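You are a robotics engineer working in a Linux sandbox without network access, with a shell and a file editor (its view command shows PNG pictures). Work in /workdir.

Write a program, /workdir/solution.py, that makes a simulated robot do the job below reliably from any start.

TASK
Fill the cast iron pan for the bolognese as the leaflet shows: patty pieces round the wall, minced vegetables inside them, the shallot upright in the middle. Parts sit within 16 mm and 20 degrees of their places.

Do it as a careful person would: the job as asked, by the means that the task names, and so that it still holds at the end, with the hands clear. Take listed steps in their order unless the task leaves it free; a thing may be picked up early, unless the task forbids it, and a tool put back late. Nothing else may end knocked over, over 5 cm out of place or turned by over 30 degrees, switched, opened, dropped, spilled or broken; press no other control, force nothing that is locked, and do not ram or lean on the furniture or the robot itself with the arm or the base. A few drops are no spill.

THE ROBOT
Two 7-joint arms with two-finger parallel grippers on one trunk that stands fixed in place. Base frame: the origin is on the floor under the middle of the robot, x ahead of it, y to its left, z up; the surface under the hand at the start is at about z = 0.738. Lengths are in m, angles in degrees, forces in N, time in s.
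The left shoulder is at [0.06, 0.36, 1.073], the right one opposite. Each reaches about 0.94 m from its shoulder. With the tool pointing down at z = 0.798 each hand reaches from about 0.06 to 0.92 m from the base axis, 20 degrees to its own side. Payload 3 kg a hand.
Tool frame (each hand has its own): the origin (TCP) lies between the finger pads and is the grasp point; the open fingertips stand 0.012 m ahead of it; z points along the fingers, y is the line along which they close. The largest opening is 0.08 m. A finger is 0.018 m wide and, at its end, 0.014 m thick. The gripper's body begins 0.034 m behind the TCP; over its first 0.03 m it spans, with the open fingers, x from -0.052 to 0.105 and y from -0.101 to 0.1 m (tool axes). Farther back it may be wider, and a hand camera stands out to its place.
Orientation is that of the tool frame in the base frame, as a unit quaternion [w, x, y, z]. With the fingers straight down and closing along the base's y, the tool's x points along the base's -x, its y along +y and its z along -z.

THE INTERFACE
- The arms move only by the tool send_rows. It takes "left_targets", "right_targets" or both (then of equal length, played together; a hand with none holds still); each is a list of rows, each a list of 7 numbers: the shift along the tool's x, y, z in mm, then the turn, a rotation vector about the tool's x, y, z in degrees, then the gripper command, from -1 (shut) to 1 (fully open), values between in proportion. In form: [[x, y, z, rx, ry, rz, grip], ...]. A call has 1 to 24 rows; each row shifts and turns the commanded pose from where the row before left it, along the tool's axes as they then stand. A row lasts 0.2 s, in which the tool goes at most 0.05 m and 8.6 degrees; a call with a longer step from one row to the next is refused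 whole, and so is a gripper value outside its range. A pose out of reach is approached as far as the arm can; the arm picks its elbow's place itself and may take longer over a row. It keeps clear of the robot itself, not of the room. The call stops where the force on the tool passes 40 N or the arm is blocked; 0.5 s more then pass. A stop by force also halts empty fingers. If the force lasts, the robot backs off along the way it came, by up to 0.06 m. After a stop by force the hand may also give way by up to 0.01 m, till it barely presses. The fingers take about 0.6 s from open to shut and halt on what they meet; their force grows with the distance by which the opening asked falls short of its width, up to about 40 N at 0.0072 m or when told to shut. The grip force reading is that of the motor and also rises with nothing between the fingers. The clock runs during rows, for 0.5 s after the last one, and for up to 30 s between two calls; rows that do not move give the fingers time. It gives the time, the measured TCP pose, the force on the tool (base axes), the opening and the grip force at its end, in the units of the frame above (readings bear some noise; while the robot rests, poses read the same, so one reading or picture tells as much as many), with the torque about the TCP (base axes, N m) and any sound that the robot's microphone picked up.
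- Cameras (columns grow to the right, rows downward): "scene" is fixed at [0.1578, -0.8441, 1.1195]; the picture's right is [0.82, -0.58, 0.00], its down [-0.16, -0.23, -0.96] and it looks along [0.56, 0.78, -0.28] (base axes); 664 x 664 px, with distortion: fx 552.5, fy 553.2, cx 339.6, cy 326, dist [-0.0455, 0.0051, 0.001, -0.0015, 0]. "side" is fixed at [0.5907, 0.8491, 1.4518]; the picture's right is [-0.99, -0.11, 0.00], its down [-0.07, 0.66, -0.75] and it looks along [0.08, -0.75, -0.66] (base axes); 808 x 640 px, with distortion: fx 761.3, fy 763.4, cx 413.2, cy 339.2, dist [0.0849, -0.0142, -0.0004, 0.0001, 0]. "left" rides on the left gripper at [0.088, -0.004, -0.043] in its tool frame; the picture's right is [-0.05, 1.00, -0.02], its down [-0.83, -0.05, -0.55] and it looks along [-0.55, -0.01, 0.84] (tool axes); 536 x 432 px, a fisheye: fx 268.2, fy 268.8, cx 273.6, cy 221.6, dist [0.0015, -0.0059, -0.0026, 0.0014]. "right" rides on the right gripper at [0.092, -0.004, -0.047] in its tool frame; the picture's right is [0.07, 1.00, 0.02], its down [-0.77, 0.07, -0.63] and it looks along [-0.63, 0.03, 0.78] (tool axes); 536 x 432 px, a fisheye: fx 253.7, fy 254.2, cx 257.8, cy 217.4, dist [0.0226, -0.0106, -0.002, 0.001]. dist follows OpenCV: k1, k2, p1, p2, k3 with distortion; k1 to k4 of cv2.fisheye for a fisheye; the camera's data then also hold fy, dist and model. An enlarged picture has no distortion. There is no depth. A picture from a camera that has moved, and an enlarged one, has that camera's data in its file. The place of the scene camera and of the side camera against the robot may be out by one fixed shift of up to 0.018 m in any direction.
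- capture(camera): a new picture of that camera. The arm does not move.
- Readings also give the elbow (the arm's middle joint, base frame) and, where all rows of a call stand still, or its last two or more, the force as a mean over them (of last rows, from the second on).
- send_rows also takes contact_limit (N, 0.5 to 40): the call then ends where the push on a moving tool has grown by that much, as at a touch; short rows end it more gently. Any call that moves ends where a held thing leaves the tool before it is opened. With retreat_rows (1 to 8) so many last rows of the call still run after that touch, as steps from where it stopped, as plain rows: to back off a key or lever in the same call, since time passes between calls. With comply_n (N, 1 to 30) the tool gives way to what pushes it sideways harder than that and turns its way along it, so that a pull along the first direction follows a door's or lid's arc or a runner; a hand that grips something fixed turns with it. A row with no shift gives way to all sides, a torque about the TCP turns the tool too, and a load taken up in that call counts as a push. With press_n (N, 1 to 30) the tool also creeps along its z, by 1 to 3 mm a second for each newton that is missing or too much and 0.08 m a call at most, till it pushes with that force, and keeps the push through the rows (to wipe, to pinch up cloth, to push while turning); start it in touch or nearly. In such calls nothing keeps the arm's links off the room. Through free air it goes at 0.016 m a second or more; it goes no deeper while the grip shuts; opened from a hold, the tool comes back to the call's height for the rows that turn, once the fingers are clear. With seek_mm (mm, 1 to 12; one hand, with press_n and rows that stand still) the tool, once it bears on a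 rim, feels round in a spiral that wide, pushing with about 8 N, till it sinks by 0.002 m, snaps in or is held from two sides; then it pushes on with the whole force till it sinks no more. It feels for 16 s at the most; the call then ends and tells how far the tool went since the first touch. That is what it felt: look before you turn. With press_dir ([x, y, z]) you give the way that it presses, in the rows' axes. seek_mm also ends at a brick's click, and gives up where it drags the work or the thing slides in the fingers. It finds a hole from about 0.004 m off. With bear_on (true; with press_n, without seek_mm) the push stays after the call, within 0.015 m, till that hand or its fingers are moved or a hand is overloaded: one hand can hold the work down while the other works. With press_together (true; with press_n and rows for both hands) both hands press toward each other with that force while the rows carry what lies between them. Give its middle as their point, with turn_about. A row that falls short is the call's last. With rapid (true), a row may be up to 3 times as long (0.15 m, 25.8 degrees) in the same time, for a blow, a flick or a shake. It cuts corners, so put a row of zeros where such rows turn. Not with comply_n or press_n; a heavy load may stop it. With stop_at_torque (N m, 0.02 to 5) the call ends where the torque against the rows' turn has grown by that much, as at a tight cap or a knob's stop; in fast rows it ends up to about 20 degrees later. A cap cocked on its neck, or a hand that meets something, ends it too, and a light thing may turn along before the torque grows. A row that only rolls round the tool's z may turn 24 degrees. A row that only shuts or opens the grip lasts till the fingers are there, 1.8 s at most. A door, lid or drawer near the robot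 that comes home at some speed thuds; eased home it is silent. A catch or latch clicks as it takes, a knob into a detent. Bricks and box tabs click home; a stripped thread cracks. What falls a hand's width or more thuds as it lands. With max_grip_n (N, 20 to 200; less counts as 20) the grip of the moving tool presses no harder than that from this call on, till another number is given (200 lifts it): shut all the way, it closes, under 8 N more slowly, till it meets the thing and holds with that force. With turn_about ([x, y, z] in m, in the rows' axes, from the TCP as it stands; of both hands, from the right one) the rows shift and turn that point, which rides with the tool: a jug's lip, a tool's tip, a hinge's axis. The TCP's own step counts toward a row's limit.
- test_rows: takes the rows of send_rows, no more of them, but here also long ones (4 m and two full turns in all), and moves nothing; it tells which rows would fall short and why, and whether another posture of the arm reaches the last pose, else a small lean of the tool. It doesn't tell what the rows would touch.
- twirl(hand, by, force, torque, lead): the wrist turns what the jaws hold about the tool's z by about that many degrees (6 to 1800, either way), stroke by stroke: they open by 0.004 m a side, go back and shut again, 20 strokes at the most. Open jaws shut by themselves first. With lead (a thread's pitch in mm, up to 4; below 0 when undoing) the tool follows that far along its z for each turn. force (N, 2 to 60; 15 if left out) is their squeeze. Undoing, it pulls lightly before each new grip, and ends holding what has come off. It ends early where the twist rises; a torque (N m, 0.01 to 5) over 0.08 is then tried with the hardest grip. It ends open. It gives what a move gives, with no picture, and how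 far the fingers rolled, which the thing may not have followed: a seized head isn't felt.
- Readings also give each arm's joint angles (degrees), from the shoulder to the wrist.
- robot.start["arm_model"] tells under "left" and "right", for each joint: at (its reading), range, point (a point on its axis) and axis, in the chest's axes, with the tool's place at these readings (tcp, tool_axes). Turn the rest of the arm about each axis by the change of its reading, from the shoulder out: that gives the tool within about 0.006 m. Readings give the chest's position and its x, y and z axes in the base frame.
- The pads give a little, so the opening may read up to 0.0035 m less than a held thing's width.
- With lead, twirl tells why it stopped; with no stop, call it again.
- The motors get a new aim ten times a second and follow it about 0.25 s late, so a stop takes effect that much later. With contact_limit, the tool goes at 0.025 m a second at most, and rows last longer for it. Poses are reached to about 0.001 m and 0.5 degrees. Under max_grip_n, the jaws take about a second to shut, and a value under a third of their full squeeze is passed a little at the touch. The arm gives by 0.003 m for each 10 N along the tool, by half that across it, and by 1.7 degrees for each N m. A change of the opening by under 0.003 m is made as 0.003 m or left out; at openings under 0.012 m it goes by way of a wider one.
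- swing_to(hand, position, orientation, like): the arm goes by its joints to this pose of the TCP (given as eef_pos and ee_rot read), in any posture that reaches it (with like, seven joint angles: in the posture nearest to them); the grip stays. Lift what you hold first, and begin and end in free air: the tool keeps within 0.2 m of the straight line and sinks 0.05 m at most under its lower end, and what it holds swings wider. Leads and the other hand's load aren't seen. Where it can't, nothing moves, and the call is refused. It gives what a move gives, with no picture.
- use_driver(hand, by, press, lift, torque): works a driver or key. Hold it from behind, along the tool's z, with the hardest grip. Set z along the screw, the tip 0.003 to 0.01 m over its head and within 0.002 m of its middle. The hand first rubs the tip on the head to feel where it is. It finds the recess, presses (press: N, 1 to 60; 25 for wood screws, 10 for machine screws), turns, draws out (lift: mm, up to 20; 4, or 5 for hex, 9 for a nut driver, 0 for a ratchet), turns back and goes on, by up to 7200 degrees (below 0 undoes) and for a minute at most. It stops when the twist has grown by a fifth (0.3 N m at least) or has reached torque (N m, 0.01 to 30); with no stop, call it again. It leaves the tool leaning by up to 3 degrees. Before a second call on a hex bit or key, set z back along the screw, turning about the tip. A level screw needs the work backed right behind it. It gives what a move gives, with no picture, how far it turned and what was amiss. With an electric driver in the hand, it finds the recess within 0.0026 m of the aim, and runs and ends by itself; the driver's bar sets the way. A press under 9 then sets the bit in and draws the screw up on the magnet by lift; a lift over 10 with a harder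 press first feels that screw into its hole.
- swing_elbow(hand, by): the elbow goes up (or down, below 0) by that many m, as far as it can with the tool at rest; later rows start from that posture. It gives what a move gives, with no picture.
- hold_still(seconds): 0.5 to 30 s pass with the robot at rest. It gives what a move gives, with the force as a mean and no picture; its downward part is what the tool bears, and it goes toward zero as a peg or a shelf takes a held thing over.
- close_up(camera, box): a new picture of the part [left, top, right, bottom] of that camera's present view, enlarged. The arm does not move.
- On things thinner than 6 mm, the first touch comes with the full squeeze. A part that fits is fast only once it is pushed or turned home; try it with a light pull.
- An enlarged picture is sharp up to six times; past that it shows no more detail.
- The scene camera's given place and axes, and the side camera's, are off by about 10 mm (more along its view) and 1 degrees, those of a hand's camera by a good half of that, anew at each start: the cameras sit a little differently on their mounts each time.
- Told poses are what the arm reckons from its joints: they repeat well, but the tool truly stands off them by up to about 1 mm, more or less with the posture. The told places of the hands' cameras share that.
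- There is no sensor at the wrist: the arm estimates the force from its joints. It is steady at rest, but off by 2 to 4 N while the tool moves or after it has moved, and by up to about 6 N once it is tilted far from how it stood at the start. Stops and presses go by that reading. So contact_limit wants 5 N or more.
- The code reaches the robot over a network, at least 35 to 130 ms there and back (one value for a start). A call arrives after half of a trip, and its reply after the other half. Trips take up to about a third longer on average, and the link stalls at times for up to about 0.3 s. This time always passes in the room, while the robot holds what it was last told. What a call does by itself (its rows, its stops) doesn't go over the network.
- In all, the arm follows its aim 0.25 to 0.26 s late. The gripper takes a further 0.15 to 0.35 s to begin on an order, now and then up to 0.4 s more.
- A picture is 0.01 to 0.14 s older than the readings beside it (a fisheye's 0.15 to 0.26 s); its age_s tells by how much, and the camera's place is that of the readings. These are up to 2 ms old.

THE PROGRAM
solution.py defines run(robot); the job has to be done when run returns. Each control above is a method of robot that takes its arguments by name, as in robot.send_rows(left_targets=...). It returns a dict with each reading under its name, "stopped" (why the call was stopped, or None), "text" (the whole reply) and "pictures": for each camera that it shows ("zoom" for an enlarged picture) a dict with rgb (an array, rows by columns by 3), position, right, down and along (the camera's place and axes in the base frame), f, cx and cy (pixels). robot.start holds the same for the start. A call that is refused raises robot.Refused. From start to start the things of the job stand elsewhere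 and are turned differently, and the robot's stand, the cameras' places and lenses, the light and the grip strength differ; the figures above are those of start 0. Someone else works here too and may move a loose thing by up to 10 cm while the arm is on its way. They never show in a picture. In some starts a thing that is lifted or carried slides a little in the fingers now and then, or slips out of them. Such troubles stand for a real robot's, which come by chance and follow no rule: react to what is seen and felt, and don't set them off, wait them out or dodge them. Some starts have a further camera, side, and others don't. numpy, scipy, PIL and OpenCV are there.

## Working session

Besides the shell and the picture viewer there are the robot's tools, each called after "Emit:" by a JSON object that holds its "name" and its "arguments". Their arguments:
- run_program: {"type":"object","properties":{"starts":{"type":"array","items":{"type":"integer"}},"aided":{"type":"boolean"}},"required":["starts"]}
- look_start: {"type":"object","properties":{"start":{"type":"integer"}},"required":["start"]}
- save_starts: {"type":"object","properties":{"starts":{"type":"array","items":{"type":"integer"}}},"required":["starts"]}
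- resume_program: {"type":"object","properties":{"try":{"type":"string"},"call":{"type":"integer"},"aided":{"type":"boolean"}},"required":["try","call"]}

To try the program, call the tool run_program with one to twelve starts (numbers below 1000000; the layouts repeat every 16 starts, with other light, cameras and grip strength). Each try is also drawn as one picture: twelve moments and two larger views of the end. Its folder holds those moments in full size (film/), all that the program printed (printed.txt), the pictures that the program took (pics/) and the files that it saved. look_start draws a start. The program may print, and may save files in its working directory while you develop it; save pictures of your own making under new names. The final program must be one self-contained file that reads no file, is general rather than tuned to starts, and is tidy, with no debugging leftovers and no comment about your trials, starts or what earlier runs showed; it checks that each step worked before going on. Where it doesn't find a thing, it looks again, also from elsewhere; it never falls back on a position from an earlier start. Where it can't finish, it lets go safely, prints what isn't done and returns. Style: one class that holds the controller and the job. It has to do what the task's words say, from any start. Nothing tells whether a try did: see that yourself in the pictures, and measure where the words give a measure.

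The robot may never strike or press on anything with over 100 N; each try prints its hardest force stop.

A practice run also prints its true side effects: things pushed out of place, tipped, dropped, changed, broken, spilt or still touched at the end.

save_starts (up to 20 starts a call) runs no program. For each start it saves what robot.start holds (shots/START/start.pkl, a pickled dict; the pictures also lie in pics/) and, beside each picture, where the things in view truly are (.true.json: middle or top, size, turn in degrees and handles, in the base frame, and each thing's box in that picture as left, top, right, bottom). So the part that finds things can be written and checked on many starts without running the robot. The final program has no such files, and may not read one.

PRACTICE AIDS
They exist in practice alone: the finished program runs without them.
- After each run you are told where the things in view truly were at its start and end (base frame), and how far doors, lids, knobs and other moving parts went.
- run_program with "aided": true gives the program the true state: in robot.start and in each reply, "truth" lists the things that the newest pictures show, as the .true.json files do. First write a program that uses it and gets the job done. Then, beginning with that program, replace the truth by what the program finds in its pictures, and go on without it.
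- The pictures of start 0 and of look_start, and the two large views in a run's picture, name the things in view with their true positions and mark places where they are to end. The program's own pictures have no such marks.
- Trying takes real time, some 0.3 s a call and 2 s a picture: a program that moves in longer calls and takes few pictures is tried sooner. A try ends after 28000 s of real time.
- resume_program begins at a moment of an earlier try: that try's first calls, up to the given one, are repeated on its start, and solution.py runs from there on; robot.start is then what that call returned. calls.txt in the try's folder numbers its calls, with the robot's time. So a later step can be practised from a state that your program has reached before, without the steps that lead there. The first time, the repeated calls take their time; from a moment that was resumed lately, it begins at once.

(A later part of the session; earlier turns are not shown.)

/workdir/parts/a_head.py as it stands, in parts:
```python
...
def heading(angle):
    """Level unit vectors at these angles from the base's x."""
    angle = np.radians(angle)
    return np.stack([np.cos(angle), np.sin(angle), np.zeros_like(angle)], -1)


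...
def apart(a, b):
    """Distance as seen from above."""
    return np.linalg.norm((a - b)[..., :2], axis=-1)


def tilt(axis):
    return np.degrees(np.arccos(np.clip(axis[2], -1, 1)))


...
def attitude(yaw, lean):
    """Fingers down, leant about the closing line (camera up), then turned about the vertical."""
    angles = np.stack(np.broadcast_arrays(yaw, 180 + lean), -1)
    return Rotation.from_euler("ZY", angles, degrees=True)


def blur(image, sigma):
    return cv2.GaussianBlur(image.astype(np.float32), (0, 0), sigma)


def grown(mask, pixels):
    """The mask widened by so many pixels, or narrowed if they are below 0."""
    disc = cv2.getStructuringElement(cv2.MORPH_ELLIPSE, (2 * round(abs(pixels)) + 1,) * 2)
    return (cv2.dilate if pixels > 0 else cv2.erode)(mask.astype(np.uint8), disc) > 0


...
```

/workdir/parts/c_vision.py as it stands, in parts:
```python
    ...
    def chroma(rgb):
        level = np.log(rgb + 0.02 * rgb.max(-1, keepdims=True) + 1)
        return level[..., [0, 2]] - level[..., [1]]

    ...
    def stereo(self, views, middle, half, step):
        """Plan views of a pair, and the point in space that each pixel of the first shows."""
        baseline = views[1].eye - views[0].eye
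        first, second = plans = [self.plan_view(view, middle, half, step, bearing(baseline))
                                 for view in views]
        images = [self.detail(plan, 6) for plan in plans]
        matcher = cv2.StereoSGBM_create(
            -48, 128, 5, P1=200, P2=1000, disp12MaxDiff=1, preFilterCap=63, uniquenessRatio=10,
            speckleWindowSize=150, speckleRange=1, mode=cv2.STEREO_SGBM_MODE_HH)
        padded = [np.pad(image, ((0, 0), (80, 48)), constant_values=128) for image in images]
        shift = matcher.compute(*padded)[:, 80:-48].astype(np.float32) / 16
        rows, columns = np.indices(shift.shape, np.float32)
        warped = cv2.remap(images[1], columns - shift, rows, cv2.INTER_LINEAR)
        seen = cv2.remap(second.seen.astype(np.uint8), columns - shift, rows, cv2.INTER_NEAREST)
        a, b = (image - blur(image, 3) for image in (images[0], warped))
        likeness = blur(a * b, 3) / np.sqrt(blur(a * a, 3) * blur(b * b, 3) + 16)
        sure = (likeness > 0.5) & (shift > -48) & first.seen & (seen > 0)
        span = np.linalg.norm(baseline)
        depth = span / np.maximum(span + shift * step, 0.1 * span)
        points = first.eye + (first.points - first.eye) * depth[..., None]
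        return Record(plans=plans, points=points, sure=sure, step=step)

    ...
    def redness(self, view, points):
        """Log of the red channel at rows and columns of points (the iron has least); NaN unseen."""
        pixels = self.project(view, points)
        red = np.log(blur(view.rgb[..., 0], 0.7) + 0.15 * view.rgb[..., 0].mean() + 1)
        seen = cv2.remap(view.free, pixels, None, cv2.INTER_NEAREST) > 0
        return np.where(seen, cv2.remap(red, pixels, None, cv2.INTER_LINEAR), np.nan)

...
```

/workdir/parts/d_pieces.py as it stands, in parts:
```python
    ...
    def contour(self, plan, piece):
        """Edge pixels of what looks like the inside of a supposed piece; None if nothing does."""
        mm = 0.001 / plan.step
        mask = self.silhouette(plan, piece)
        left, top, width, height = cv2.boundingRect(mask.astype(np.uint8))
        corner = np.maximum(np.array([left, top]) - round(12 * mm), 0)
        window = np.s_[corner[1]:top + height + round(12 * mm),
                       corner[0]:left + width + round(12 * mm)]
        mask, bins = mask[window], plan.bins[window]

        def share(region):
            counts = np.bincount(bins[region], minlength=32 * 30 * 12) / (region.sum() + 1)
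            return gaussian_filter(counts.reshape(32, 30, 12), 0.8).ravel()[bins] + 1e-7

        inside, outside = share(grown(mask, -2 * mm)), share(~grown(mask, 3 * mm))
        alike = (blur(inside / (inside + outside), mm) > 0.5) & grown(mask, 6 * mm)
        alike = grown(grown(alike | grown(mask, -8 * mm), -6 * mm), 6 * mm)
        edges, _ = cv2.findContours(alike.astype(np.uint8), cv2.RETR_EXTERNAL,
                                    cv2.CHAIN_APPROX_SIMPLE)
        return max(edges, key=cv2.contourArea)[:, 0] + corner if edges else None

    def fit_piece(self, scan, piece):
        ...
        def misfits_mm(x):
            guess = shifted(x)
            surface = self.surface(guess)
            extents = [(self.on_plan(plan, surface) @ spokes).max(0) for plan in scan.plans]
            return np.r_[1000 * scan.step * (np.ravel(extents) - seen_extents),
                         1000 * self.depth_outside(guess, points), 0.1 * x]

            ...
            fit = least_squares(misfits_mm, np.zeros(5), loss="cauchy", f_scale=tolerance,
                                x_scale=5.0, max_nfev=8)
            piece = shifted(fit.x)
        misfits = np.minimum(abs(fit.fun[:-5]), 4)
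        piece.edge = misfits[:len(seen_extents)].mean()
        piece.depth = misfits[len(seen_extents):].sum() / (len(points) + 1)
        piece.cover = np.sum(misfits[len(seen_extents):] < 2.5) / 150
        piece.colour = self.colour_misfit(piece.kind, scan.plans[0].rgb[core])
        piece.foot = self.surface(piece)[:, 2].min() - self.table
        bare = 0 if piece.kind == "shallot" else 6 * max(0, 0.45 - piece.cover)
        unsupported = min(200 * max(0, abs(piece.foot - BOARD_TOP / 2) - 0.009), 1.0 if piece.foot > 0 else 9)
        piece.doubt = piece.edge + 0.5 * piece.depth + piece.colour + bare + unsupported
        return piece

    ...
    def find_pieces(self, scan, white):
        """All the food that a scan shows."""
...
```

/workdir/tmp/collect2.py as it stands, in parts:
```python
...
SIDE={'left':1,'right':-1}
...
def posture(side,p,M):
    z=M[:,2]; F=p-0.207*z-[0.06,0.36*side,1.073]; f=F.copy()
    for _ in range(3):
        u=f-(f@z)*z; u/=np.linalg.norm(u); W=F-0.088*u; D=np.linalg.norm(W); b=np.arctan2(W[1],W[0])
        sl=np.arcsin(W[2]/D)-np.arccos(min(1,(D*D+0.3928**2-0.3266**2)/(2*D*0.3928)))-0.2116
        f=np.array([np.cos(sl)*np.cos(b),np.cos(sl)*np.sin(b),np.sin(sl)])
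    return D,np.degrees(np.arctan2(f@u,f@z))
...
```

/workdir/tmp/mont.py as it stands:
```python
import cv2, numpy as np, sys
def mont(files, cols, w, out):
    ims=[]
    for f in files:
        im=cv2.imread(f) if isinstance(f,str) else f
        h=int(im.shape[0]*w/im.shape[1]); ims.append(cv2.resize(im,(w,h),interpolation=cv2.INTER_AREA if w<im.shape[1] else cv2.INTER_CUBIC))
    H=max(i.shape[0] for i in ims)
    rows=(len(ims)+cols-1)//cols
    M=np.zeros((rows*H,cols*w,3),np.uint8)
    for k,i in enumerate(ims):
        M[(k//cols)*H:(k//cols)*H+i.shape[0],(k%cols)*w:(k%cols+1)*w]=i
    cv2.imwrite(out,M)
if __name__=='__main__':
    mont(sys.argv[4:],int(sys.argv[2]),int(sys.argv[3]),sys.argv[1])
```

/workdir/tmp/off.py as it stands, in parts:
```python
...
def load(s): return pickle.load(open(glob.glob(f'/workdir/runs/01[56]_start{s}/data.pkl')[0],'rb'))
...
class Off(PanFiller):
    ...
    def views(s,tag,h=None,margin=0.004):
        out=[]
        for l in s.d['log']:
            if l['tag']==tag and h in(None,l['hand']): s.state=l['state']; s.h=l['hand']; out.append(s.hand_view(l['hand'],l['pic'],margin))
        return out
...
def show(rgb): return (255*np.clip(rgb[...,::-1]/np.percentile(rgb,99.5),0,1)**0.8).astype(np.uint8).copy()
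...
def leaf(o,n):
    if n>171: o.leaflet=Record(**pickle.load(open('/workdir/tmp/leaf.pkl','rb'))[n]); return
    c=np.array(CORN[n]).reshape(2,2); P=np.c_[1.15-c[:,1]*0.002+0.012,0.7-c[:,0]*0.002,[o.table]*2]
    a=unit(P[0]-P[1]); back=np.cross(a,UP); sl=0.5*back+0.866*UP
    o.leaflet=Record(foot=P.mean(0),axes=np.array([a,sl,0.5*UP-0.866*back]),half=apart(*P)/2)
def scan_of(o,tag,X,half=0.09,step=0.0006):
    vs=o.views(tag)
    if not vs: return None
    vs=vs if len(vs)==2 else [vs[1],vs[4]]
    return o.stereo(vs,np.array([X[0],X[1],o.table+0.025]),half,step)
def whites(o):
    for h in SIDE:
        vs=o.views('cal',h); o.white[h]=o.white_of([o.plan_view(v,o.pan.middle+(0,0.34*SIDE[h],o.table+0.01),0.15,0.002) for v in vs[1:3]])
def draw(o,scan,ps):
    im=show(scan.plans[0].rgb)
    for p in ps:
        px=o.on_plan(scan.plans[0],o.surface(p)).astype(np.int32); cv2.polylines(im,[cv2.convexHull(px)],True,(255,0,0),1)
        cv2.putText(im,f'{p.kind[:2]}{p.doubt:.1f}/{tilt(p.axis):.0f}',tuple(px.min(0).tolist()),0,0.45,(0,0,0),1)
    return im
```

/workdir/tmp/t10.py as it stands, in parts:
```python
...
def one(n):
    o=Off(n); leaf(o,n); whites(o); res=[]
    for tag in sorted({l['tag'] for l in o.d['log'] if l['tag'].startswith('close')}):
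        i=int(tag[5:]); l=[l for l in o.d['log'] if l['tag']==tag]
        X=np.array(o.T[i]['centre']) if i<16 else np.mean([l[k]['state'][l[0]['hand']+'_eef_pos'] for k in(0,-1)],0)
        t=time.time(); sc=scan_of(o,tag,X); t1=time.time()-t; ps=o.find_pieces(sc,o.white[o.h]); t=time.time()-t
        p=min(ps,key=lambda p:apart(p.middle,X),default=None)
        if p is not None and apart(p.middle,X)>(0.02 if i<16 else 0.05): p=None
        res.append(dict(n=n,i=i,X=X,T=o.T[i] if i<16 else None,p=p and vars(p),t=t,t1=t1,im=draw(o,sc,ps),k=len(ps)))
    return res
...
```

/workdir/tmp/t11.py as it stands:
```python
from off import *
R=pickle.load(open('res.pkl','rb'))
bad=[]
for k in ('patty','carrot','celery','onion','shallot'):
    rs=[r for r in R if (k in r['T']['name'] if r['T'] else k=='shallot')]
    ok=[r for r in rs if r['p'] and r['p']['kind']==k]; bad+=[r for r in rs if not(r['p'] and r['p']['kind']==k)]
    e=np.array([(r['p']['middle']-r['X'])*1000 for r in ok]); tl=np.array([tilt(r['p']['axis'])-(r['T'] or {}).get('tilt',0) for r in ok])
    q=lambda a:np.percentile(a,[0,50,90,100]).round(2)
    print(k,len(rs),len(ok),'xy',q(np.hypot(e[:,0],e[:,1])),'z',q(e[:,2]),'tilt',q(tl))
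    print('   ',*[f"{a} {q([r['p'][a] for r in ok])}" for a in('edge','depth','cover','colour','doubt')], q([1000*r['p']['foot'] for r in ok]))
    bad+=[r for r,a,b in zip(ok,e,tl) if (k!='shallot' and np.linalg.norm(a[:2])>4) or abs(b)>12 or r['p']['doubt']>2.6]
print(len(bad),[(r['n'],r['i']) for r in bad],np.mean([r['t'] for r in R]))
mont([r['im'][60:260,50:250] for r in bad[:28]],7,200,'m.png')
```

View /workdir/tmp/m.png

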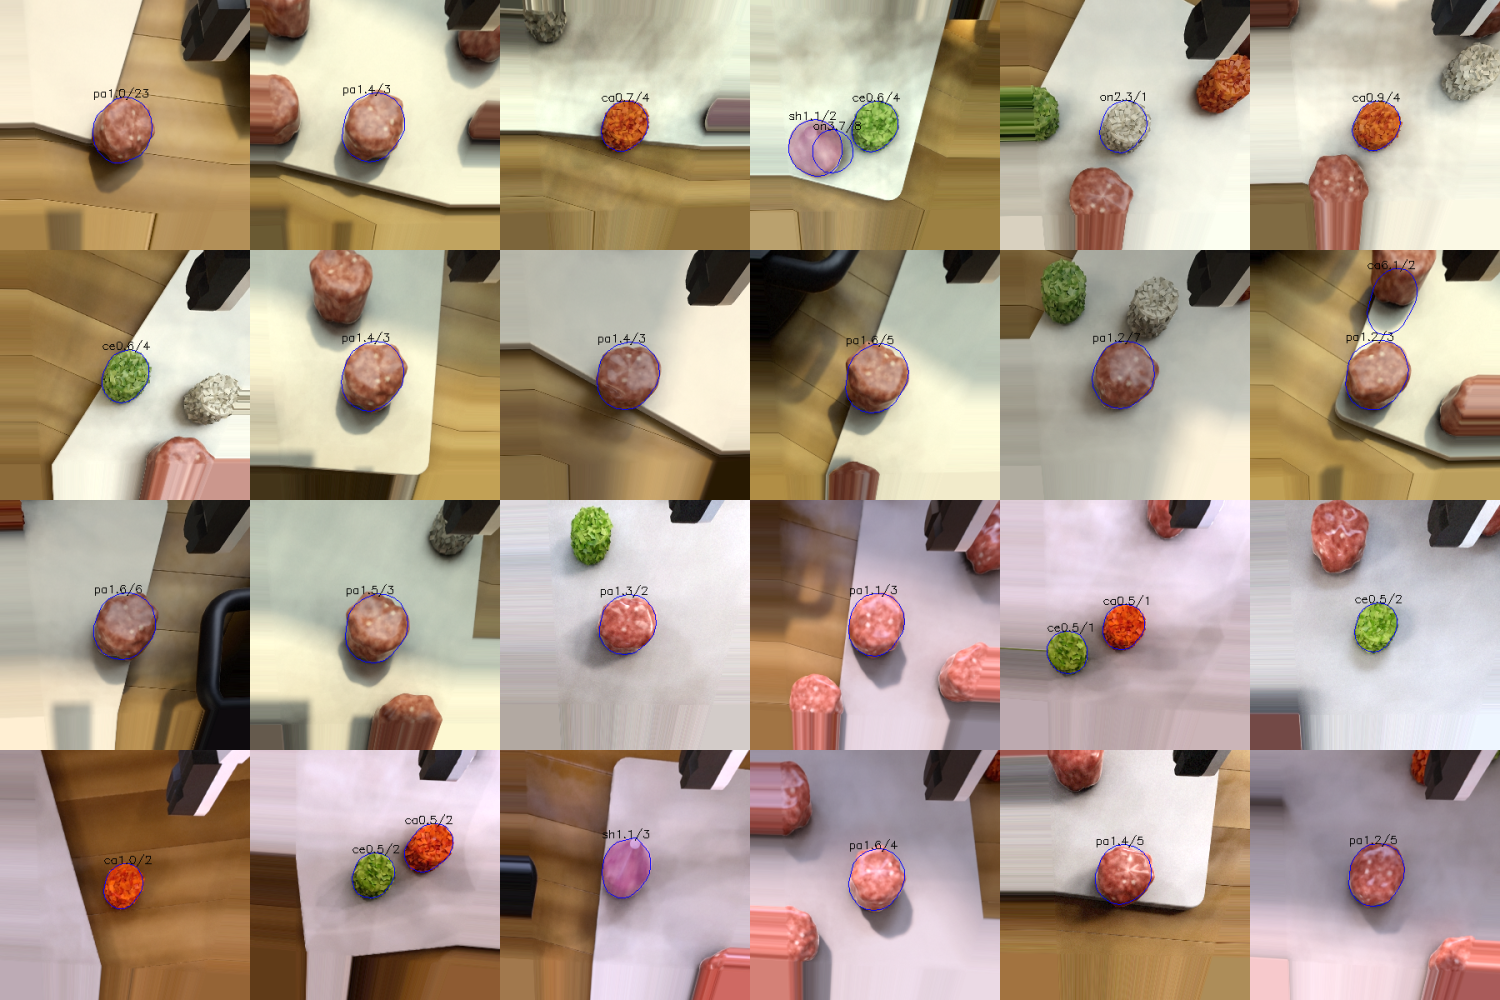

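```bash
cd /workdir/tmp; sed -i 's/vs=vs if len(vs)==2 else \[vs\[1\],vs\[4\]\]/vs=vs[-2:] if len(vs)<5 else [vs[-4],vs[-1]]/' off.py; sed -i "s/l=\[l for l in o.d\['log'\] if l\['tag'\]==tag\]/l=[l for l in o.d['log'] if l['tag']==tag]; l=[a for a in l if a['hand']==l[-1]['hand']]/" t10.py;  OMP_NUM_THREADS=1 python3 t10.py >/dev/null && python3 t11.py
```

```text
patty 156 156 xy [0.11 1.84 2.82 5.15] z [-3.42 -0.08  1.48  3.21] tilt [-5.1   4.25  8.23 34.99]
    edge [0.52 0.99 1.3  1.6 ] depth [0.5  0.92 1.15 1.68] cover [0.27 0.73 0.86 0.93] colour [0.  0.  0.  0.3] doubt [0.84 1.44 1.84 2.61] [-4.14  8.36 10.22 13.38]
carrot 32 32 xy [0.13 0.85 1.98 3.03] z [-6.18 -0.29  4.07  5.57] tilt [-0.91  3.02  6.52 11.36]
    edge [0.25 0.43 0.69 0.87] depth [0.28 0.51 0.78 1.12] cover [0.59 0.82 0.93 0.96] colour [0.   0.   0.   0.38] doubt [0.45 0.72 0.99 1.15] [-3.13  8.25 12.44 14.78]
celery 32 32 xy [0.3  0.89 1.55 2.09] z [-6.16 -0.39  2.31  6.45] tilt [0.31 2.14 5.13 8.74]
    edge [0.24 0.32 0.54 0.94] depth [0.33 0.55 0.73 0.8 ] cover [0.55 0.9  0.95 0.95] colour [0. 0. 0. 0.] doubt [0.45 0.62 0.87 1.38] [-0.48  8.28 11.03 16.89]
onion 15 15 xy [0.17 1.39 2.4  2.55] z [-3.11  0.44  1.5   3.32] tilt [-0.57  2.69  5.23  9.15]
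    edge [0.27 1.74 2.09 2.35] depth [0.35 0.54 0.68 0.81] cover [0.67 0.89 0.93 0.94] colour [0.   0.   0.18 0.41] doubt [0.67 1.95 2.37 3.07] [ 1.15  9.29 10.92 11.8 ]
shallot 12 11 xy [ 1.99 26.56 33.68 34.38] z [-87.25 -68.45 -64.52 -63.67] tilt [0.74 2.63 3.13 3.14]
    edge [0.22 0.28 0.49 0.57] depth [0.61 0.76 1.15 1.25] cover [0.13 0.59 0.77 0.89] colour [0.   0.   0.   0.28] doubt [0.55 0.79 1.08 1.15] [-3.12  6.15  8.74 10.31]
9 [(160, 1), (160, 7), (161, 9), (166, 7), (167, 4), (168, 4), (169, 4), (171, 13), (167, 16)] 1.0173295441909358
```

View /workdir/tmp/m.png

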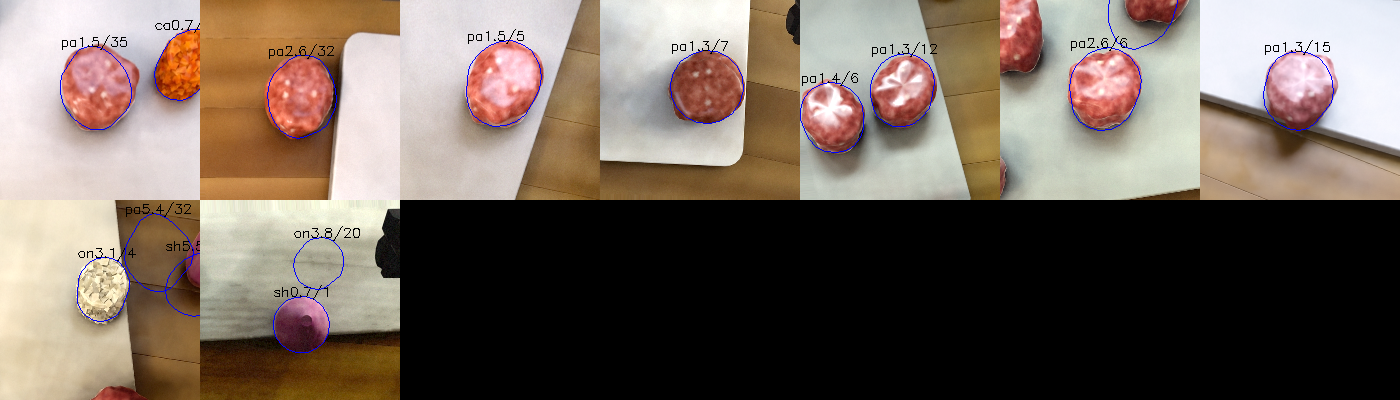

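```bash
cd /workdir/tmp; cat > t12.py <<'E'
from off import *
from multiprocessing import Pool
cv2.setNumThreads(1)
def one(n):
    o=Off(n); leaf(o,n); whites(o); ims=[]; found=[]; t=time.time()
    for h in SIDE:
        vs=o.views('survey',h)
        for k,dx in enumerate((-0.12,0.13)):
            sc=o.stereo(vs[2*k:2*k+2],o.pan.middle+(dx,0.34*SIDE[h],o.table+0.025),0.2,0.0008)
            ps=o.find_pieces(sc,o.white[h]); found+=ps; ims.append(draw(o,sc,ps))
    miss=[]; used=set(); E=[]
    for i,T in enumerate(o.T[1:],1):
        c=[p for p in found if apart(p.middle,np.array(T['centre']))<0.012 and p.kind in T['name']]
        used|={id(p) for p in c}
        if not c: miss.append((T['name'][:10],*(np.array(T['centre'])-o.pan.middle)[:2].round(2).tolist()))
        E+=[(apart(p.middle,np.array(T['centre']))*1000,abs(p.middle[2]-T['centre'][2])*1000,abs(tilt(p.axis)-T.get('tilt',0)),p.doubt) for p in c]
    return f"{n} {time.time()-t:.0f}s {np.max(E,0).round(1)} miss {miss} extra "+' '.join(f"{p.kind[:2]}{p.doubt:.1f}({p.middle[0]:.2f},{p.middle[1]:.2f},{tilt(p.axis):.0f})" for p in found if id(p) not in used),ims
if __name__=='__main__':
    with Pool(2) as P: R=P.map(one,[int(a) for a in sys.argv[1:]] or range(160,176))
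    for r in R: print(r[0])
    mont(sum([r[1] for r in R[:2]],[]),4,400,'a.png')
E
OMP_NUM_THREADS=1 python3 t12.py
```

```text
160 16s [ 4.2  2.6 13.   2.3] miss [('minced car', 0.22, 0.42)] extra on2.9(0.74,-0.37,12) on3.5(0.54,-0.27,29) on2.9(0.74,-0.36,3) on4.6(0.64,0.38,20) ca5.8(0.40,0.41,49) ca3.7(0.62,0.34,38) ca3.0(0.61,0.41,39) on4.0(0.63,0.30,34) on6.1(0.72,0.30,47) sh1.5(0.85,0.22,5) on5.8(0.90,0.32,42) ca5.1(0.72,0.49,4)
161 17s [ 9.   6.2 41.   2.4] miss [] extra ca5.0(0.50,-0.62,30) on4.6(0.82,-0.61,36) on5.3(0.82,-0.58,13) on5.2(0.80,-0.51,19) on5.1(0.83,-0.41,45) ca5.3(0.88,-0.53,17) on4.4(0.64,0.12,70) sh1.3(0.71,0.32,2) on1.7(0.87,0.06,6) ca6.0(0.97,0.13,35) ca3.3(0.89,0.09,59) on5.1(0.67,0.17,11)
162 12s [ 4.1  1.4 19.2  2.9] miss [] extra on4.5(0.69,-0.49,82) sh1.4(0.77,0.27,8) on2.1(0.85,0.22,14) on4.9(0.77,0.30,37) on4.1(0.78,0.20,15) on4.3(0.77,0.24,10) on8.1(0.78,0.14,53) on5.6(0.75,0.31,46) ca6.5(0.89,0.27,54)
163 11s [ 3.5  4.5 15.3  2.4] miss [] extra on4.9(0.76,-0.54,32) pa5.5(0.93,-0.50,58) on7.5(0.92,-0.40,63) on5.0(0.91,-0.38,8) on5.2(0.69,-0.48,37) pa2.9(0.79,0.22,16) on5.6(0.82,0.23,7) on4.6(0.65,0.27,41) pa2.0(0.87,0.27,58) on2.7(0.79,0.08,3) pa6.5(0.77,0.02,21) sh8.7(1.02,0.12,68)
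164 13s [ 5.9  4.8 10.3  2.6] miss [] extra on3.5(0.57,-0.35,72) on3.9(0.56,-0.28,15) on4.1(0.54,-0.23,8) on3.1(0.64,-0.39,55) on2.8(0.64,-0.40,2) sh1.2(0.88,0.34,3) on2.9(0.76,0.50,5) on4.4(0.88,0.31,28)
165 17s [ 2.8  5.9 83.   3. ] miss [] extra on4.3(0.62,-0.38,24) pa4.2(0.69,-0.38,35) on2.8(0.83,-0.21,10) on4.0(0.71,-0.39,40) on5.5(0.86,-0.36,17) pa5.8(0.88,-0.30,44) on5.3(0.88,-0.34,7) on4.0(0.50,0.26,26) sh1.7(0.86,0.28,3) pa5.7(0.87,0.25,47) pa4.6(0.70,0.16,2) on4.3(0.77,0.42,21)
166 17s [4.3 6.  8.1 2.1] miss [] extra on3.7(0.66,-0.34,61) on4.0(0.67,-0.39,18) on5.7(0.63,-0.37,48) on5.0(0.57,-0.36,60) on5.2(0.68,-0.53,33) on5.4(0.65,-0.53,25) on8.4(0.86,-0.29,26) ca4.7(0.65,-0.29,27) sh1.5(0.89,0.30,2) on2.3(0.82,0.08,0) on5.8(0.88,0.27,22) on5.3(0.87,0.24,21)
167 12s [ 4.1  2.5 15.1  3.1] miss [] extra on4.9(0.53,-0.26,16) on3.7(0.68,-0.41,15) on3.5(0.55,-0.24,30) on4.4(0.82,-0.22,77) on4.8(0.49,0.27,37) on4.5(0.51,0.34,71) sh1.9(0.83,0.25,1) on1.8(0.68,0.17,30) pa7.0(0.84,0.27,48)
168 16s [ 4.7  4.  35.7  1.9] miss [] extra sh6.2(0.72,-0.49,70) on3.8(0.58,-0.46,29) on4.4(0.63,0.20,87) ca5.5(0.51,0.40,16) ca3.6(0.63,0.39,47) pa2.2(0.90,0.28,76) on2.4(0.89,0.20,4) pa3.2(0.63,0.19,67) on3.8(0.72,0.21,47) on4.1(0.89,0.27,35) on5.9(0.87,0.18,41) on5.1(0.89,0.29,14)
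169 26s [ 3.6  5.4 47.1  2.7] miss [('patty piec', -0.06, -0.43)] extra pa3.4(0.64,-0.48,31) on2.6(0.66,-0.46,22) on3.2(0.65,-0.38,29) on4.2(0.77,-0.31,11) on5.3(0.68,-0.30,25) on5.2(0.89,-0.25,15) on5.3(0.68,-0.38,19) on3.2(0.68,-0.26,24) on4.2(0.67,-0.47,65) on3.9(0.64,0.31,2) sh1.6(0.84,0.31,10) on4.4(0.87,0.25,11) on2.1(0.90,0.31,6) on4.7(0.83,0.30,31) pa5.5(0.89,0.19,13) on5.2(0.86,0.21,15) ca5.5(0.94,0.42,24)
170 17s [10.8  2.3 21.8  2.6] miss [] extra on2.6(0.54,-0.24,3) on3.8(0.52,-0.29,23) on6.0(0.74,-0.43,34) pa3.3(0.85,-0.24,16) on4.2(0.86,-0.33,60) on3.9(0.77,-0.41,9) on3.2(0.73,-0.50,5) on2.9(0.73,-0.48,7) on3.4(0.75,-0.44,6) pa5.1(0.86,-0.29,70) on3.0(0.72,-0.53,4) on2.2(0.78,-0.39,1) on3.0(0.85,-0.33,38) on5.6(0.81,-0.32,55) pa6.8(0.82,-0.28,48) on3.2(0.79,-0.36,2) pa4.2(0.66,0.35,68) ca3.1(0.57,0.17,78) on3.9(0.71,0.17,75) sh1.6(0.93,0.16,2) on4.9(0.62,0.14,60) on4.3(0.86,0.17,8) on5.7(0.84,0.14,47) on5.3(0.86,0.25,16) on6.1(0.85,0.22,22)
171 10s [ 5.5  4.3 47.6  2.7] miss [] extra pa4.4(0.64,-0.45,48) on4.2(0.70,-0.27,10) ca5.2(0.84,-0.48,4) ca4.0(0.75,-0.51,19) on4.6(0.52,0.19,29) on4.7(0.54,0.35,9) on4.1(0.54,0.30,30) on2.2(0.83,0.25,4) sh1.5(0.79,0.46,5)
172 11s [ 2.8  2.5 12.9  2.4] miss [] extra on5.8(0.68,-0.54,17) on6.4(0.88,-0.36,42) ca5.4(0.94,-0.58,31) ca5.4(0.96,-0.46,29) on4.3(0.53,0.12,17) sh1.6(0.82,0.10,7) on2.6(0.77,0.25,6) on5.5(0.85,0.02,13) on6.8(0.83,0.05,43) on6.5(0.85,-0.02,14) on2.7(0.81,0.09,39) on5.5(0.83,0.25,38) ca6.0(0.92,0.17,22) on5.3(0.84,0.14,25) ca7.2(0.75,-0.00,27) on5.4(0.85,0.21,50) ca6.6(0.92,0.24,16)
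173 10s [ 3.5  5.6 10.8  2.2] miss [] extra pa6.8(0.62,-0.46,17) on3.9(0.57,-0.47,13) on5.8(0.60,-0.42,40) pa5.1(0.66,0.19,46) on4.2(0.59,0.34,24) sh1.9(0.78,0.32,6) on2.5(0.73,0.22,3) on2.8(0.69,0.19,27) on4.4(0.78,0.35,35) on4.7(0.65,0.18,34) on4.7(0.78,0.29,31)
174 15s [4.4 3.4 9.3 1.9] miss [] extra pa7.9(0.67,-0.49,13) ca6.5(0.65,-0.54,10) on3.2(0.85,-0.29,2) on4.1(0.93,-0.30,16) on3.8(0.95,-0.25,10) sh1.3(0.86,0.35,7) on4.2(0.86,0.25,12) on4.1(0.86,0.22,7) on5.0(0.85,0.31,41) on4.8(0.85,0.28,68) on6.1(0.84,0.20,17) on6.6(0.87,0.16,49) on6.3(0.66,0.20,55) ca5.4(0.97,0.30,52)
175 15s [ 3.1  3.8 23.2  2.6] miss [] extra on2.6(0.60,-0.33,2) on2.7(0.60,-0.36,39) on4.9(0.61,-0.43,29) ca5.9(0.67,-0.49,39) on4.6(0.86,-0.24,28) sh1.7(0.75,0.22,2) pa4.2(0.86,0.25,22) pa5.9(0.88,0.21,15)
```

```bash
cd /workdir; python3 - <<'E'
s=open('parts/c_vision.py').read()
s=s.replace("return Record(plans=plans, points=points, sure=sure, step=step)","return Record(plans=plans, points=points, sure=sure, step=step, cov=blur(a*b,3))")
open('parts/c_vision.py','w').write(s)
s=open('parts/d_pieces.py').read()
s=s.replace('''        alike = (blur(inside / (inside + outside), mm) > 0.5) & grown(mask, 6 * mm)
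''','''        odds = blur(inside / (inside + outside), mm)
        self.contrast = odds[grown(mask, -2 * mm)].mean() - odds[~grown(mask, 3 * mm) & grown(mask, 9 * mm)].mean()
        alike = (odds > 0.5) & grown(mask, 6 * mm)
''')
s=s.replace('''            return np.r_[1000 * scan.step * (np.ravel(extents) - seen_extents),
''','''            excess = 1000 * scan.step * (np.ravel(extents) - seen_extents)
            return np.r_[excess - np.clip(excess.mean(), -2 * (piece.kind == "onion"), 0),
''')
s=s.replace("        piece.foot = ","        piece.contrast = self.contrast; piece.tex = np.sqrt(max(0,np.median(scan.cov[core]))) if core.any() else 0; piece.chroma=self.chroma(scan.plans[0].rgb[core].sum(0)/(core.sum()+1))\n        piece.foot = ")
open('parts/d_pieces.py','w').write(s)
E
cd tmp; python3 - <<'E'
s=open('t12.py').read()
s=s.replace("if id(p) not in used),ims","if id(p) not in used),ims,[dict(vars(p),n=n,true=id(p) in used) for p in found]").replace("    for r in R: print(r[0])","    for r in R: print(r[0])\n    pickle.dump(sum([r[2] for r in R],[]),open('sv.pkl','wb'))")
open('t12.py','w').write(s)
E
OMP_NUM_THREADS=1 python3 t12.py >/dev/null 2>&1; cat > t13.py <<'E'
from off import *
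R=pickle.load(open('sv.pkl','rb'))
q=lambda a:np.nanpercentile(a,[0,5,50,95,100]).round(2)
for k in COLOURS:
    for t in(True,False):
        rs=[r for r in R if r['kind']==k and r['true']==t]
        if rs: print(k,t,len(rs),*[f"{a} {q([r[a] for r in rs])}" for a in('edge','contrast','tex')])
for r in R:
    if not r['true'] and r['tex']>6 or r['kind']=='shallot' or (not r['true'] and r['kind']=='patty' and r['doubt']<2.5): print(r['n'],r['kind'],r['middle'][:2],*[f"{a[:3]} {r[a]:.2f}" for a in('edge','depth','cover','contrast','tex','doubt')],r['chroma'])
E
python3 t13.py
```

```text
patty True 199 edge [0.45 0.58 0.92 1.59 2.05] contrast [0.45 0.77 0.99 1.   1.  ] tex [ 6.38  8.42 11.73 15.44 17.69]
patty False 21 edge [0.75 1.07 2.61 3.19 3.26] contrast [0.11 0.11 0.29 0.89 0.97] tex [ 1.57  1.68  6.74 23.94 27.32]
shallot False 16 edge [0.51 0.61 0.91 2.18 3.2 ] contrast [0.15 0.38 0.99 1.   1.  ] tex [2.15 2.7  4.78 6.58 7.66]
carrot True 36 edge [0.29 0.34 0.5  1.43 1.58] contrast [0.88 0.97 0.99 1.   1.  ] tex [ 8.18 10.04 13.8  18.21 20.34]
carrot False 24 edge [0.73 1.18 2.43 3.01 3.07] contrast [0.08 0.09 0.33 0.82 0.84] tex [ 0.77  0.78  2.09 10.57 13.67]
celery True 37 edge [0.24 0.31 0.47 0.85 1.18] contrast [0.98 0.99 1.   1.   1.  ] tex [ 9.64 10.18 16.33 24.05 24.4 ]
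onion True 17 edge [0.32 0.44 0.68 1.06 1.13] contrast [0.21 0.68 0.85 0.97 0.99] tex [ 7.11  8.17 12.33 17.15 19.07]
onion False 143 edge [0.34 0.73 2.16 2.8  3.09] contrast [0.09 0.13 0.28 0.91 0.99] tex [ 0.24  0.66  4.34 15.73 22.16]
160 onion [ 0.54 -0.27] edg 1.46 dep 2.01 cov 0.41 con 0.44 tex 7.52 dou 3.49 [ 0.26 -0.1 ]
160 onion [ 0.74 -0.36] edg 0.72 dep 0.89 cov 0.87 con 0.93 tex 7.92 dou 1.16 [ 0.08 -0.1 ]
160 onion [0.64 0.38] edg 2.55 dep 1.87 cov 0.58 con 0.34 tex 9.50 dou 4.56 [ 0.11 -0.06]
160 carrot [0.62 0.34] edg 0.73 dep 2.42 cov 0.32 con 0.84 tex 6.21 dou 3.71 [ 0.6  -0.72]
160 carrot [0.61 0.41] edg 1.73 dep 1.93 cov 0.45 con 0.69 tex 8.35 dou 3.00 [ 0.66 -0.57]
160 shallot [0.85 0.22] edg 0.77 dep 1.52 cov 0.58 con 1.00 tex 3.83 dou 1.53 [0.54 0.32]
161 carrot [ 0.5  -0.62] edg 2.13 dep 2.43 cov 0.25 con 0.34 tex 7.49 dou 5.04 [ 0.5 -0.6]
161 onion [ 0.83 -0.41] edg 2.66 dep 2.37 cov 0.43 con 0.26 tex 14.68 dou 5.12 [ 0.16 -0.14]
161 shallot [0.71 0.32] edg 0.93 dep 0.81 cov 0.77 con 0.99 tex 6.21 dou 1.34 [0.58 0.16]
161 onion [0.87 0.06] edg 0.79 dep 1.60 cov 0.59 con 0.95 tex 18.71 dou 1.59 [ 0.08 -0.21]
162 shallot [0.77 0.27] edg 0.78 dep 1.15 cov 0.42 con 1.00 tex 3.78 dou 1.35 [0.35 0.2 ]
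162 onion [0.85 0.22] edg 0.61 dep 1.74 cov 0.52 con 0.99 tex 13.22 dou 1.48 [ 0.   -0.08]
163 patty [0.79 0.22] edg 2.09 dep 1.64 cov 0.53 con 0.89 tex 12.74 dou 2.91 [ 0.66 -0.34]
163 patty [0.87 0.27] edg 0.75 dep 1.86 cov 0.53 con 0.97 tex 9.20 dou 1.98 [0.6  0.03]
163 onion [0.79 0.08] edg 0.77 dep 1.02 cov 0.51 con 0.87 tex 12.68 dou 1.27 [ 0.07 -0.16]
163 shallot [1.02 0.12] edg 1.84 dep 3.01 cov 0.03 con 0.46 tex 2.15 dou 8.74 [ 1.01 -0.06]
164 onion [ 0.57 -0.35] edg 2.41 dep 1.16 cov 0.47 con 0.44 tex 15.32 dou 3.29 [ 0.05 -0.22]
164 onion [ 0.56 -0.28] edg 3.01 dep 1.75 cov 0.54 con 0.21 tex 16.06 dou 3.90 [-0.03 -0.13]
164 onion [ 0.53 -0.23] edg 2.81 dep 1.49 cov 0.44 con 0.37 tex 17.06 dou 4.09 [ 0.09 -0.25]
164 onion [ 0.58 -0.37] edg 2.76 dep 1.54 cov 0.45 con 0.30 tex 14.97 dou 3.75 [ 0.05 -0.21]
164 onion [ 0.64 -0.4 ] edg 2.04 dep 1.46 cov 0.73 con 0.40 tex 7.42 dou 2.77 [ 0.09 -0.11]
164 shallot [0.88 0.34] edg 0.51 dep 1.31 cov 0.59 con 0.99 tex 4.37 dou 1.16 [0.41 0.28]
164 onion [0.76 0.5 ] edg 1.03 dep 0.89 cov 0.75 con 0.85 tex 12.03 dou 1.48 [ 0.03 -0.07]
165 onion [ 0.83 -0.21] edg 1.09 dep 1.66 cov 0.69 con 0.69 tex 9.90 dou 1.92 [ 0.11 -0.07]
165 shallot [0.86 0.28] edg 1.09 dep 1.22 cov 0.69 con 0.99 tex 5.84 dou 1.70 [0.55 0.36]
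166 onion [ 0.68 -0.53] edg 2.05 dep 2.35 cov 0.34 con 0.27 tex 6.68 dou 5.23 [-0.1  -0.16]
166 onion [ 0.66 -0.54] edg 1.91 dep 2.31 cov 0.45 con 0.33 tex 16.69 dou 5.86 [-0.07 -0.32]
166 shallot [0.89 0.3 ] edg 0.64 dep 1.77 cov 0.56 con 1.00 tex 4.56 dou 1.52 [0.43 0.14]
166 onion [0.82 0.09] edg 0.58 dep 0.93 cov 0.87 con 0.89 tex 20.91 dou 1.05 [ 0.   -0.11]
167 onion [ 0.81 -0.19] edg 1.63 dep 0.74 cov 0.14 con 0.52 tex 9.69 dou 4.47 [ 0.15 -0.18]
167 onion [0.49 0.27] edg 2.74 dep 1.77 cov 0.31 con 0.33 tex 13.13 dou 4.75 [ 0.06 -0.23]
167 onion [0.51 0.35] edg 2.81 dep 1.12 cov 0.56 con 0.25 tex 15.74 dou 5.01 [ 0.01 -0.14]
167 shallot [0.83 0.25] edg 1.15 dep 1.56 cov 0.63 con 0.99 tex 5.46 dou 1.93 [0.48 0.22]
167 onion [0.68 0.17] edg 0.34 dep 1.21 cov 0.65 con 0.88 tex 22.16 dou 0.95 [ 0.01 -0.17]
167 patty [0.84 0.27] edg 2.60 dep 2.66 cov 0.29 con 0.44 tex 11.98 dou 7.05 [0.39 0.03]
168 shallot [ 0.72 -0.49] edg 3.20 dep 1.82 cov 0.35 con 0.15 tex 2.88 dou 6.24 [0.19 0.03]
168 carrot [0.63 0.39] edg 1.17 dep 2.23 cov 0.30 con 0.71 tex 9.17 dou 3.64 [ 0.62 -0.6 ]
168 patty [0.9  0.28] edg 1.07 dep 1.71 cov 0.55 con 0.89 tex 6.03 dou 2.23 [ 0.37 -0.04]
168 onion [0.89 0.2 ] edg 0.59 dep 1.73 cov 0.45 con 0.96 tex 15.69 dou 1.57 [ 0.03 -0.25]
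168 onion [0.63 0.2 ] edg 1.47 dep 2.36 cov 0.45 con 0.51 tex 11.69 dou 3.02 [ 0.24 -0.05]
168 onion [0.72 0.21] edg 2.41 dep 1.98 cov 0.43 con 0.38 tex 7.19 dou 3.80 [ 0.14 -0.05]
169 onion [ 0.65 -0.38] edg 1.23 dep 1.84 cov 0.60 con 0.50 tex 7.03 dou 3.34 [ 0.2  -0.16]
169 onion [ 0.68 -0.38] edg 1.55 dep 0.81 cov 0.80 con 0.47 tex 12.13 dou 3.79 [0.43 0.06]
169 onion [ 0.68 -0.27] edg 1.78 dep 1.29 cov 0.64 con 0.31 tex 10.76 dou 2.97 [0.29 0.05]
169 onion [ 0.67 -0.47] edg 1.81 dep 1.11 cov 0.84 con 0.29 tex 9.96 dou 4.00 [0.37 0.05]
169 shallot [0.84 0.31] edg 0.93 dep 1.37 cov 0.75 con 0.99 tex 4.48 dou 1.62 [0.5  0.31]
169 onion [0.87 0.24] edg 2.66 dep 2.07 cov 0.40 con 0.28 tex 8.89 dou 4.46 [ 0.09 -0.04]
169 onion [0.9  0.31] edg 0.73 dep 1.32 cov 0.39 con 0.98 tex 11.64 dou 1.73 [ 0.05 -0.07]
169 patty [0.89 0.19] edg 2.93 dep 2.02 cov 0.31 con 0.37 tex 11.63 dou 5.47 [ 0.19 -0.17]
170 onion [ 0.54 -0.24] edg 0.97 dep 0.93 cov 0.67 con 0.82 tex 9.43 dou 1.43 [ 0.02 -0.01]
170 onion [ 0.53 -0.29] edg 2.46 dep 2.14 cov 0.44 con 0.31 tex 12.00 dou 3.59 [0.15 0.05]
170 patty [ 0.85 -0.24] edg 2.40 dep 1.83 cov 0.51 con 0.32 tex 27.32 dou 3.31 [ 0.18 -0.01]
170 onion [ 0.86 -0.33] edg 2.35 dep 1.17 cov 0.51 con 0.26 tex 7.12 dou 4.23 [0.03 0.01]
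170 onion [ 0.77 -0.41] edg 2.52 dep 0.64 cov 0.64 con 0.17 tex 6.97 dou 2.99 [0.02 0.05]
170 onion [ 0.75 -0.43] edg 1.86 dep 1.78 cov 0.49 con 0.36 tex 11.88 dou 2.76 [-0.04  0.01]
170 patty [ 0.86 -0.29] edg 2.61 dep 1.77 cov 0.59 con 0.11 tex 23.94 dou 5.10 [ 0.16 -0.01]
170 onion [ 0.72 -0.53] edg 2.71 dep 0.50 cov 0.67 con 0.18 tex 11.32 dou 2.98 [ 0.08 -0.01]
170 onion [ 0.85 -0.33] edg 2.32 dep 1.18 cov 0.67 con 0.35 tex 8.90 dou 3.21 [0.03 0.01]
170 onion [ 0.81 -0.32] edg 2.43 dep 2.55 cov 0.20 con 0.19 tex 7.97 dou 5.51 [ 0.19 -0.14]
170 patty [ 0.82 -0.28] edg 2.83 dep 2.77 cov 0.15 con 0.18 tex 6.14 dou 6.82 [ 0.22 -0.18]
170 patty [0.66 0.35] edg 2.57 dep 2.39 cov 0.42 con 0.26 tex 9.17 dou 4.25 [ 0.28 -0.1 ]
170 carrot [0.57 0.17] edg 1.56 dep 2.09 cov 0.46 con 0.83 tex 13.67 dou 3.08 [ 0.7  -0.49]
170 shallot [0.93 0.16] edg 0.79 dep 1.58 cov 0.58 con 0.99 tex 5.43 dou 1.58 [0.57 0.26]
170 onion [0.62 0.14] edg 0.90 dep 1.49 cov 0.77 con 0.33 tex 14.92 dou 3.91 [ 0.44 -0.12]
171 onion [ 0.63 -0.45] edg 2.25 dep 1.65 cov 0.61 con 0.29 tex 7.46 dou 4.11 [ 0.13 -0.05]
171 carrot [ 0.84 -0.48] edg 2.52 dep 1.87 cov 0.41 con 0.19 tex 10.81 dou 5.16 [ 0.46 -0.37]
171 onion [0.52 0.19] edg 2.29 dep 2.28 cov 0.45 con 0.40 tex 14.44 dou 4.60 [ 0.18 -0.17]
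171 onion [0.54 0.3 ] edg 1.81 dep 1.89 cov 0.60 con 0.46 tex 9.76 dou 4.09 [ 0.23 -0.16]
171 onion [0.83 0.26] edg 0.42 dep 1.09 cov 0.78 con 0.91 tex 16.61 dou 0.96 [ 0.07 -0.21]
171 shallot [0.79 0.46] edg 0.95 dep 1.15 cov 0.75 con 1.00 tex 7.66 dou 1.53 [0.71 0.24]
172 onion [ 0.74 -0.55] edg 2.27 dep 2.82 cov 0.16 con 0.22 tex 6.75 dou 5.72 [ 0.11 -0.13]
172 onion [ 0.88 -0.36] edg 2.34 dep 2.51 cov 0.31 con 0.22 tex 13.88 dou 6.68 [ 0.17 -0.31]
172 onion [ 0.88 -0.32] edg 2.44 dep 2.31 cov 0.20 con 0.23 tex 13.63 dou 8.97 [ 0.17 -0.31]
172 onion [0.63 0.27] edg 2.42 dep 1.94 cov 0.46 con 0.09 tex 7.56 dou 3.39 [ 0.11 -0.19]
172 onion [0.53 0.12] edg 2.03 dep 1.56 cov 0.51 con 0.34 tex 13.82 dou 3.78 [ 0.04 -0.22]
172 shallot [0.82 0.1 ] edg 0.69 dep 1.71 cov 0.54 con 0.99 tex 5.91 dou 1.55 [0.39 0.12]
172 onion [0.77 0.25] edg 0.99 dep 1.04 cov 0.84 con 0.83 tex 13.77 dou 1.51 [-0.02 -0.17]
172 onion [0.85 0.02] edg 2.37 dep 0.93 cov 0.33 con 0.17 tex 7.30 dou 5.43 [ 0.16 -0.42]
172 onion [ 0.84 -0.02] edg 1.89 dep 1.03 cov 0.35 con 0.19 tex 6.75 dou 5.07 [ 0.16 -0.44]
172 onion [0.81 0.09] edg 1.48 dep 1.78 cov 0.45 con 0.35 tex 6.69 dou 2.36 [ 0.06 -0.05]
173 patty [ 0.62 -0.46] edg 3.26 dep 2.08 cov 0.37 con 0.11 tex 8.42 dou 6.85 [ 0.11 -0.17]
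173 patty [0.66 0.19] edg 2.73 dep 1.72 cov 0.42 con 0.30 tex 7.69 dou 5.10 [ 0.25 -0.22]
173 shallot [0.78 0.32] edg 0.89 dep 1.92 cov 0.43 con 1.00 tex 4.99 dou 1.90 [0.31 0.15]
173 onion [0.72 0.22] edg 0.56 dep 0.89 cov 0.81 con 0.96 tex 11.79 dou 1.00 [-0.06 -0.23]
174 carrot [ 0.65 -0.54] edg 2.81 dep 1.62 cov 0.38 con 0.37 tex 6.18 dou 6.54 [ 0.26 -0.43]
174 onion [ 0.85 -0.29] edg 1.37 dep 1.30 cov 0.67 con 0.80 tex 7.83 dou 2.02 [ 0.04 -0.07]
174 onion [ 0.95 -0.25] edg 2.24 dep 1.87 cov 0.38 con 0.41 tex 14.00 dou 3.60 [ 0.08 -0.11]
174 shallot [0.86 0.35] edg 0.67 dep 1.27 cov 0.66 con 1.00 tex 3.97 dou 1.30 [0.48 0.24]
174 onion [0.87 0.19] edg 2.20 dep 1.44 cov 0.41 con 0.16 tex 6.25 dou 3.76 [0.12 0.01]
175 onion [ 0.6  -0.33] edg 1.28 dep 0.41 cov 0.95 con 0.76 tex 12.27 dou 1.49 [ 0.04 -0.04]
175 onion [ 0.61 -0.42] edg 2.32 dep 1.98 cov 0.49 con 0.34 tex 6.21 dou 4.37 [ 0.14 -0.02]
175 shallot [0.75 0.22] edg 1.10 dep 1.10 cov 0.68 con 1.00 tex 6.14 dou 1.65 [0.65 0.42]
175 patty [0.86 0.25] edg 2.84 dep 1.48 cov 0.35 con 0.18 tex 6.74 dou 4.20 [ 0.3  -0.19]
175 patty [0.88 0.21] edg 2.84 dep 2.46 cov 0.35 con 0.15 tex 14.56 dou 5.88 [ 0.39 -0.29]
```

```bash
cd /workdir/tmp; cat > t14.py <<'E'
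from off import *
from collect2 import posture
for n in (160,161,164,165,169,170,174):
    o=Off(n); v=o.views('pan')[1]; rr=np.arange(0.7,1.05,0.005); a=np.arange(-60,60,2.)
    red=np.nanmean(o.redness(v,o.pan.middle+(o.table+0.005)*UP+heading(np.r_[a+90,a-90])[:,None]*rr[:,None]*o.pan.radius),0)
    print(n,rr[1+np.argmin(red[2:]-red[:-2])].round(3),end=' ')
print()
for z in(0.76,0.86,1.0):
    out=[]
    for r in np.arange(0.35,0.9,0.05):
        ok=[t for t in range(-70,71,2) if (lambda D,j:D<0.708 and j>22)(*posture(1,np.array([0.06+r,0.36,z]),attitude(180,t).as_matrix()))]
        out.append(f"{r:.2f}:{ok[0] if ok else ''}..{ok[-1] if ok else ''}")
    print(z,*out)
ims=[]
for n in (164,172,165,160):
    o=Off(n); ims.append(show(o.views('cal','right')[4].rgb)); 
    P=o.d['start']['pictures']; ims.append(show(P.get('side',P['scene'])['rgb'].astype(np.float32)))
mont(ims,4,400,'m.png')
E
python3 t14.py
```

```text
160 0.9 161 0.905 164 0.9 165 0.905 169 0.91 170 0.905 174 0.905 
0.76 0.35:-70..70 0.40:-70..70 0.45:-70..70 0.50:-70..70 0.55:-62..70 0.60:-48..70 0.65:-36..70 0.70:-22..70 0.75:-10..70 0.80:4..70 0.85:22..28
0.86 0.35:-70..70 0.40:-70..70 0.45:-70..70 0.50:-70..70 0.55:-66..70 0.60:-50..70 0.65:-36..70 0.70:-24..70 0.75:-12..70 0.80:2..70 0.85:18..30
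1.0 0.35:-70..70 0.40:-70..70 0.45:-70..70 0.50:-70..70 0.55:-64..70 0.60:-48..70 0.65:-32..70 0.70:-20..26 0.75:-8..28 0.80:6..32 0.85:20..36
```

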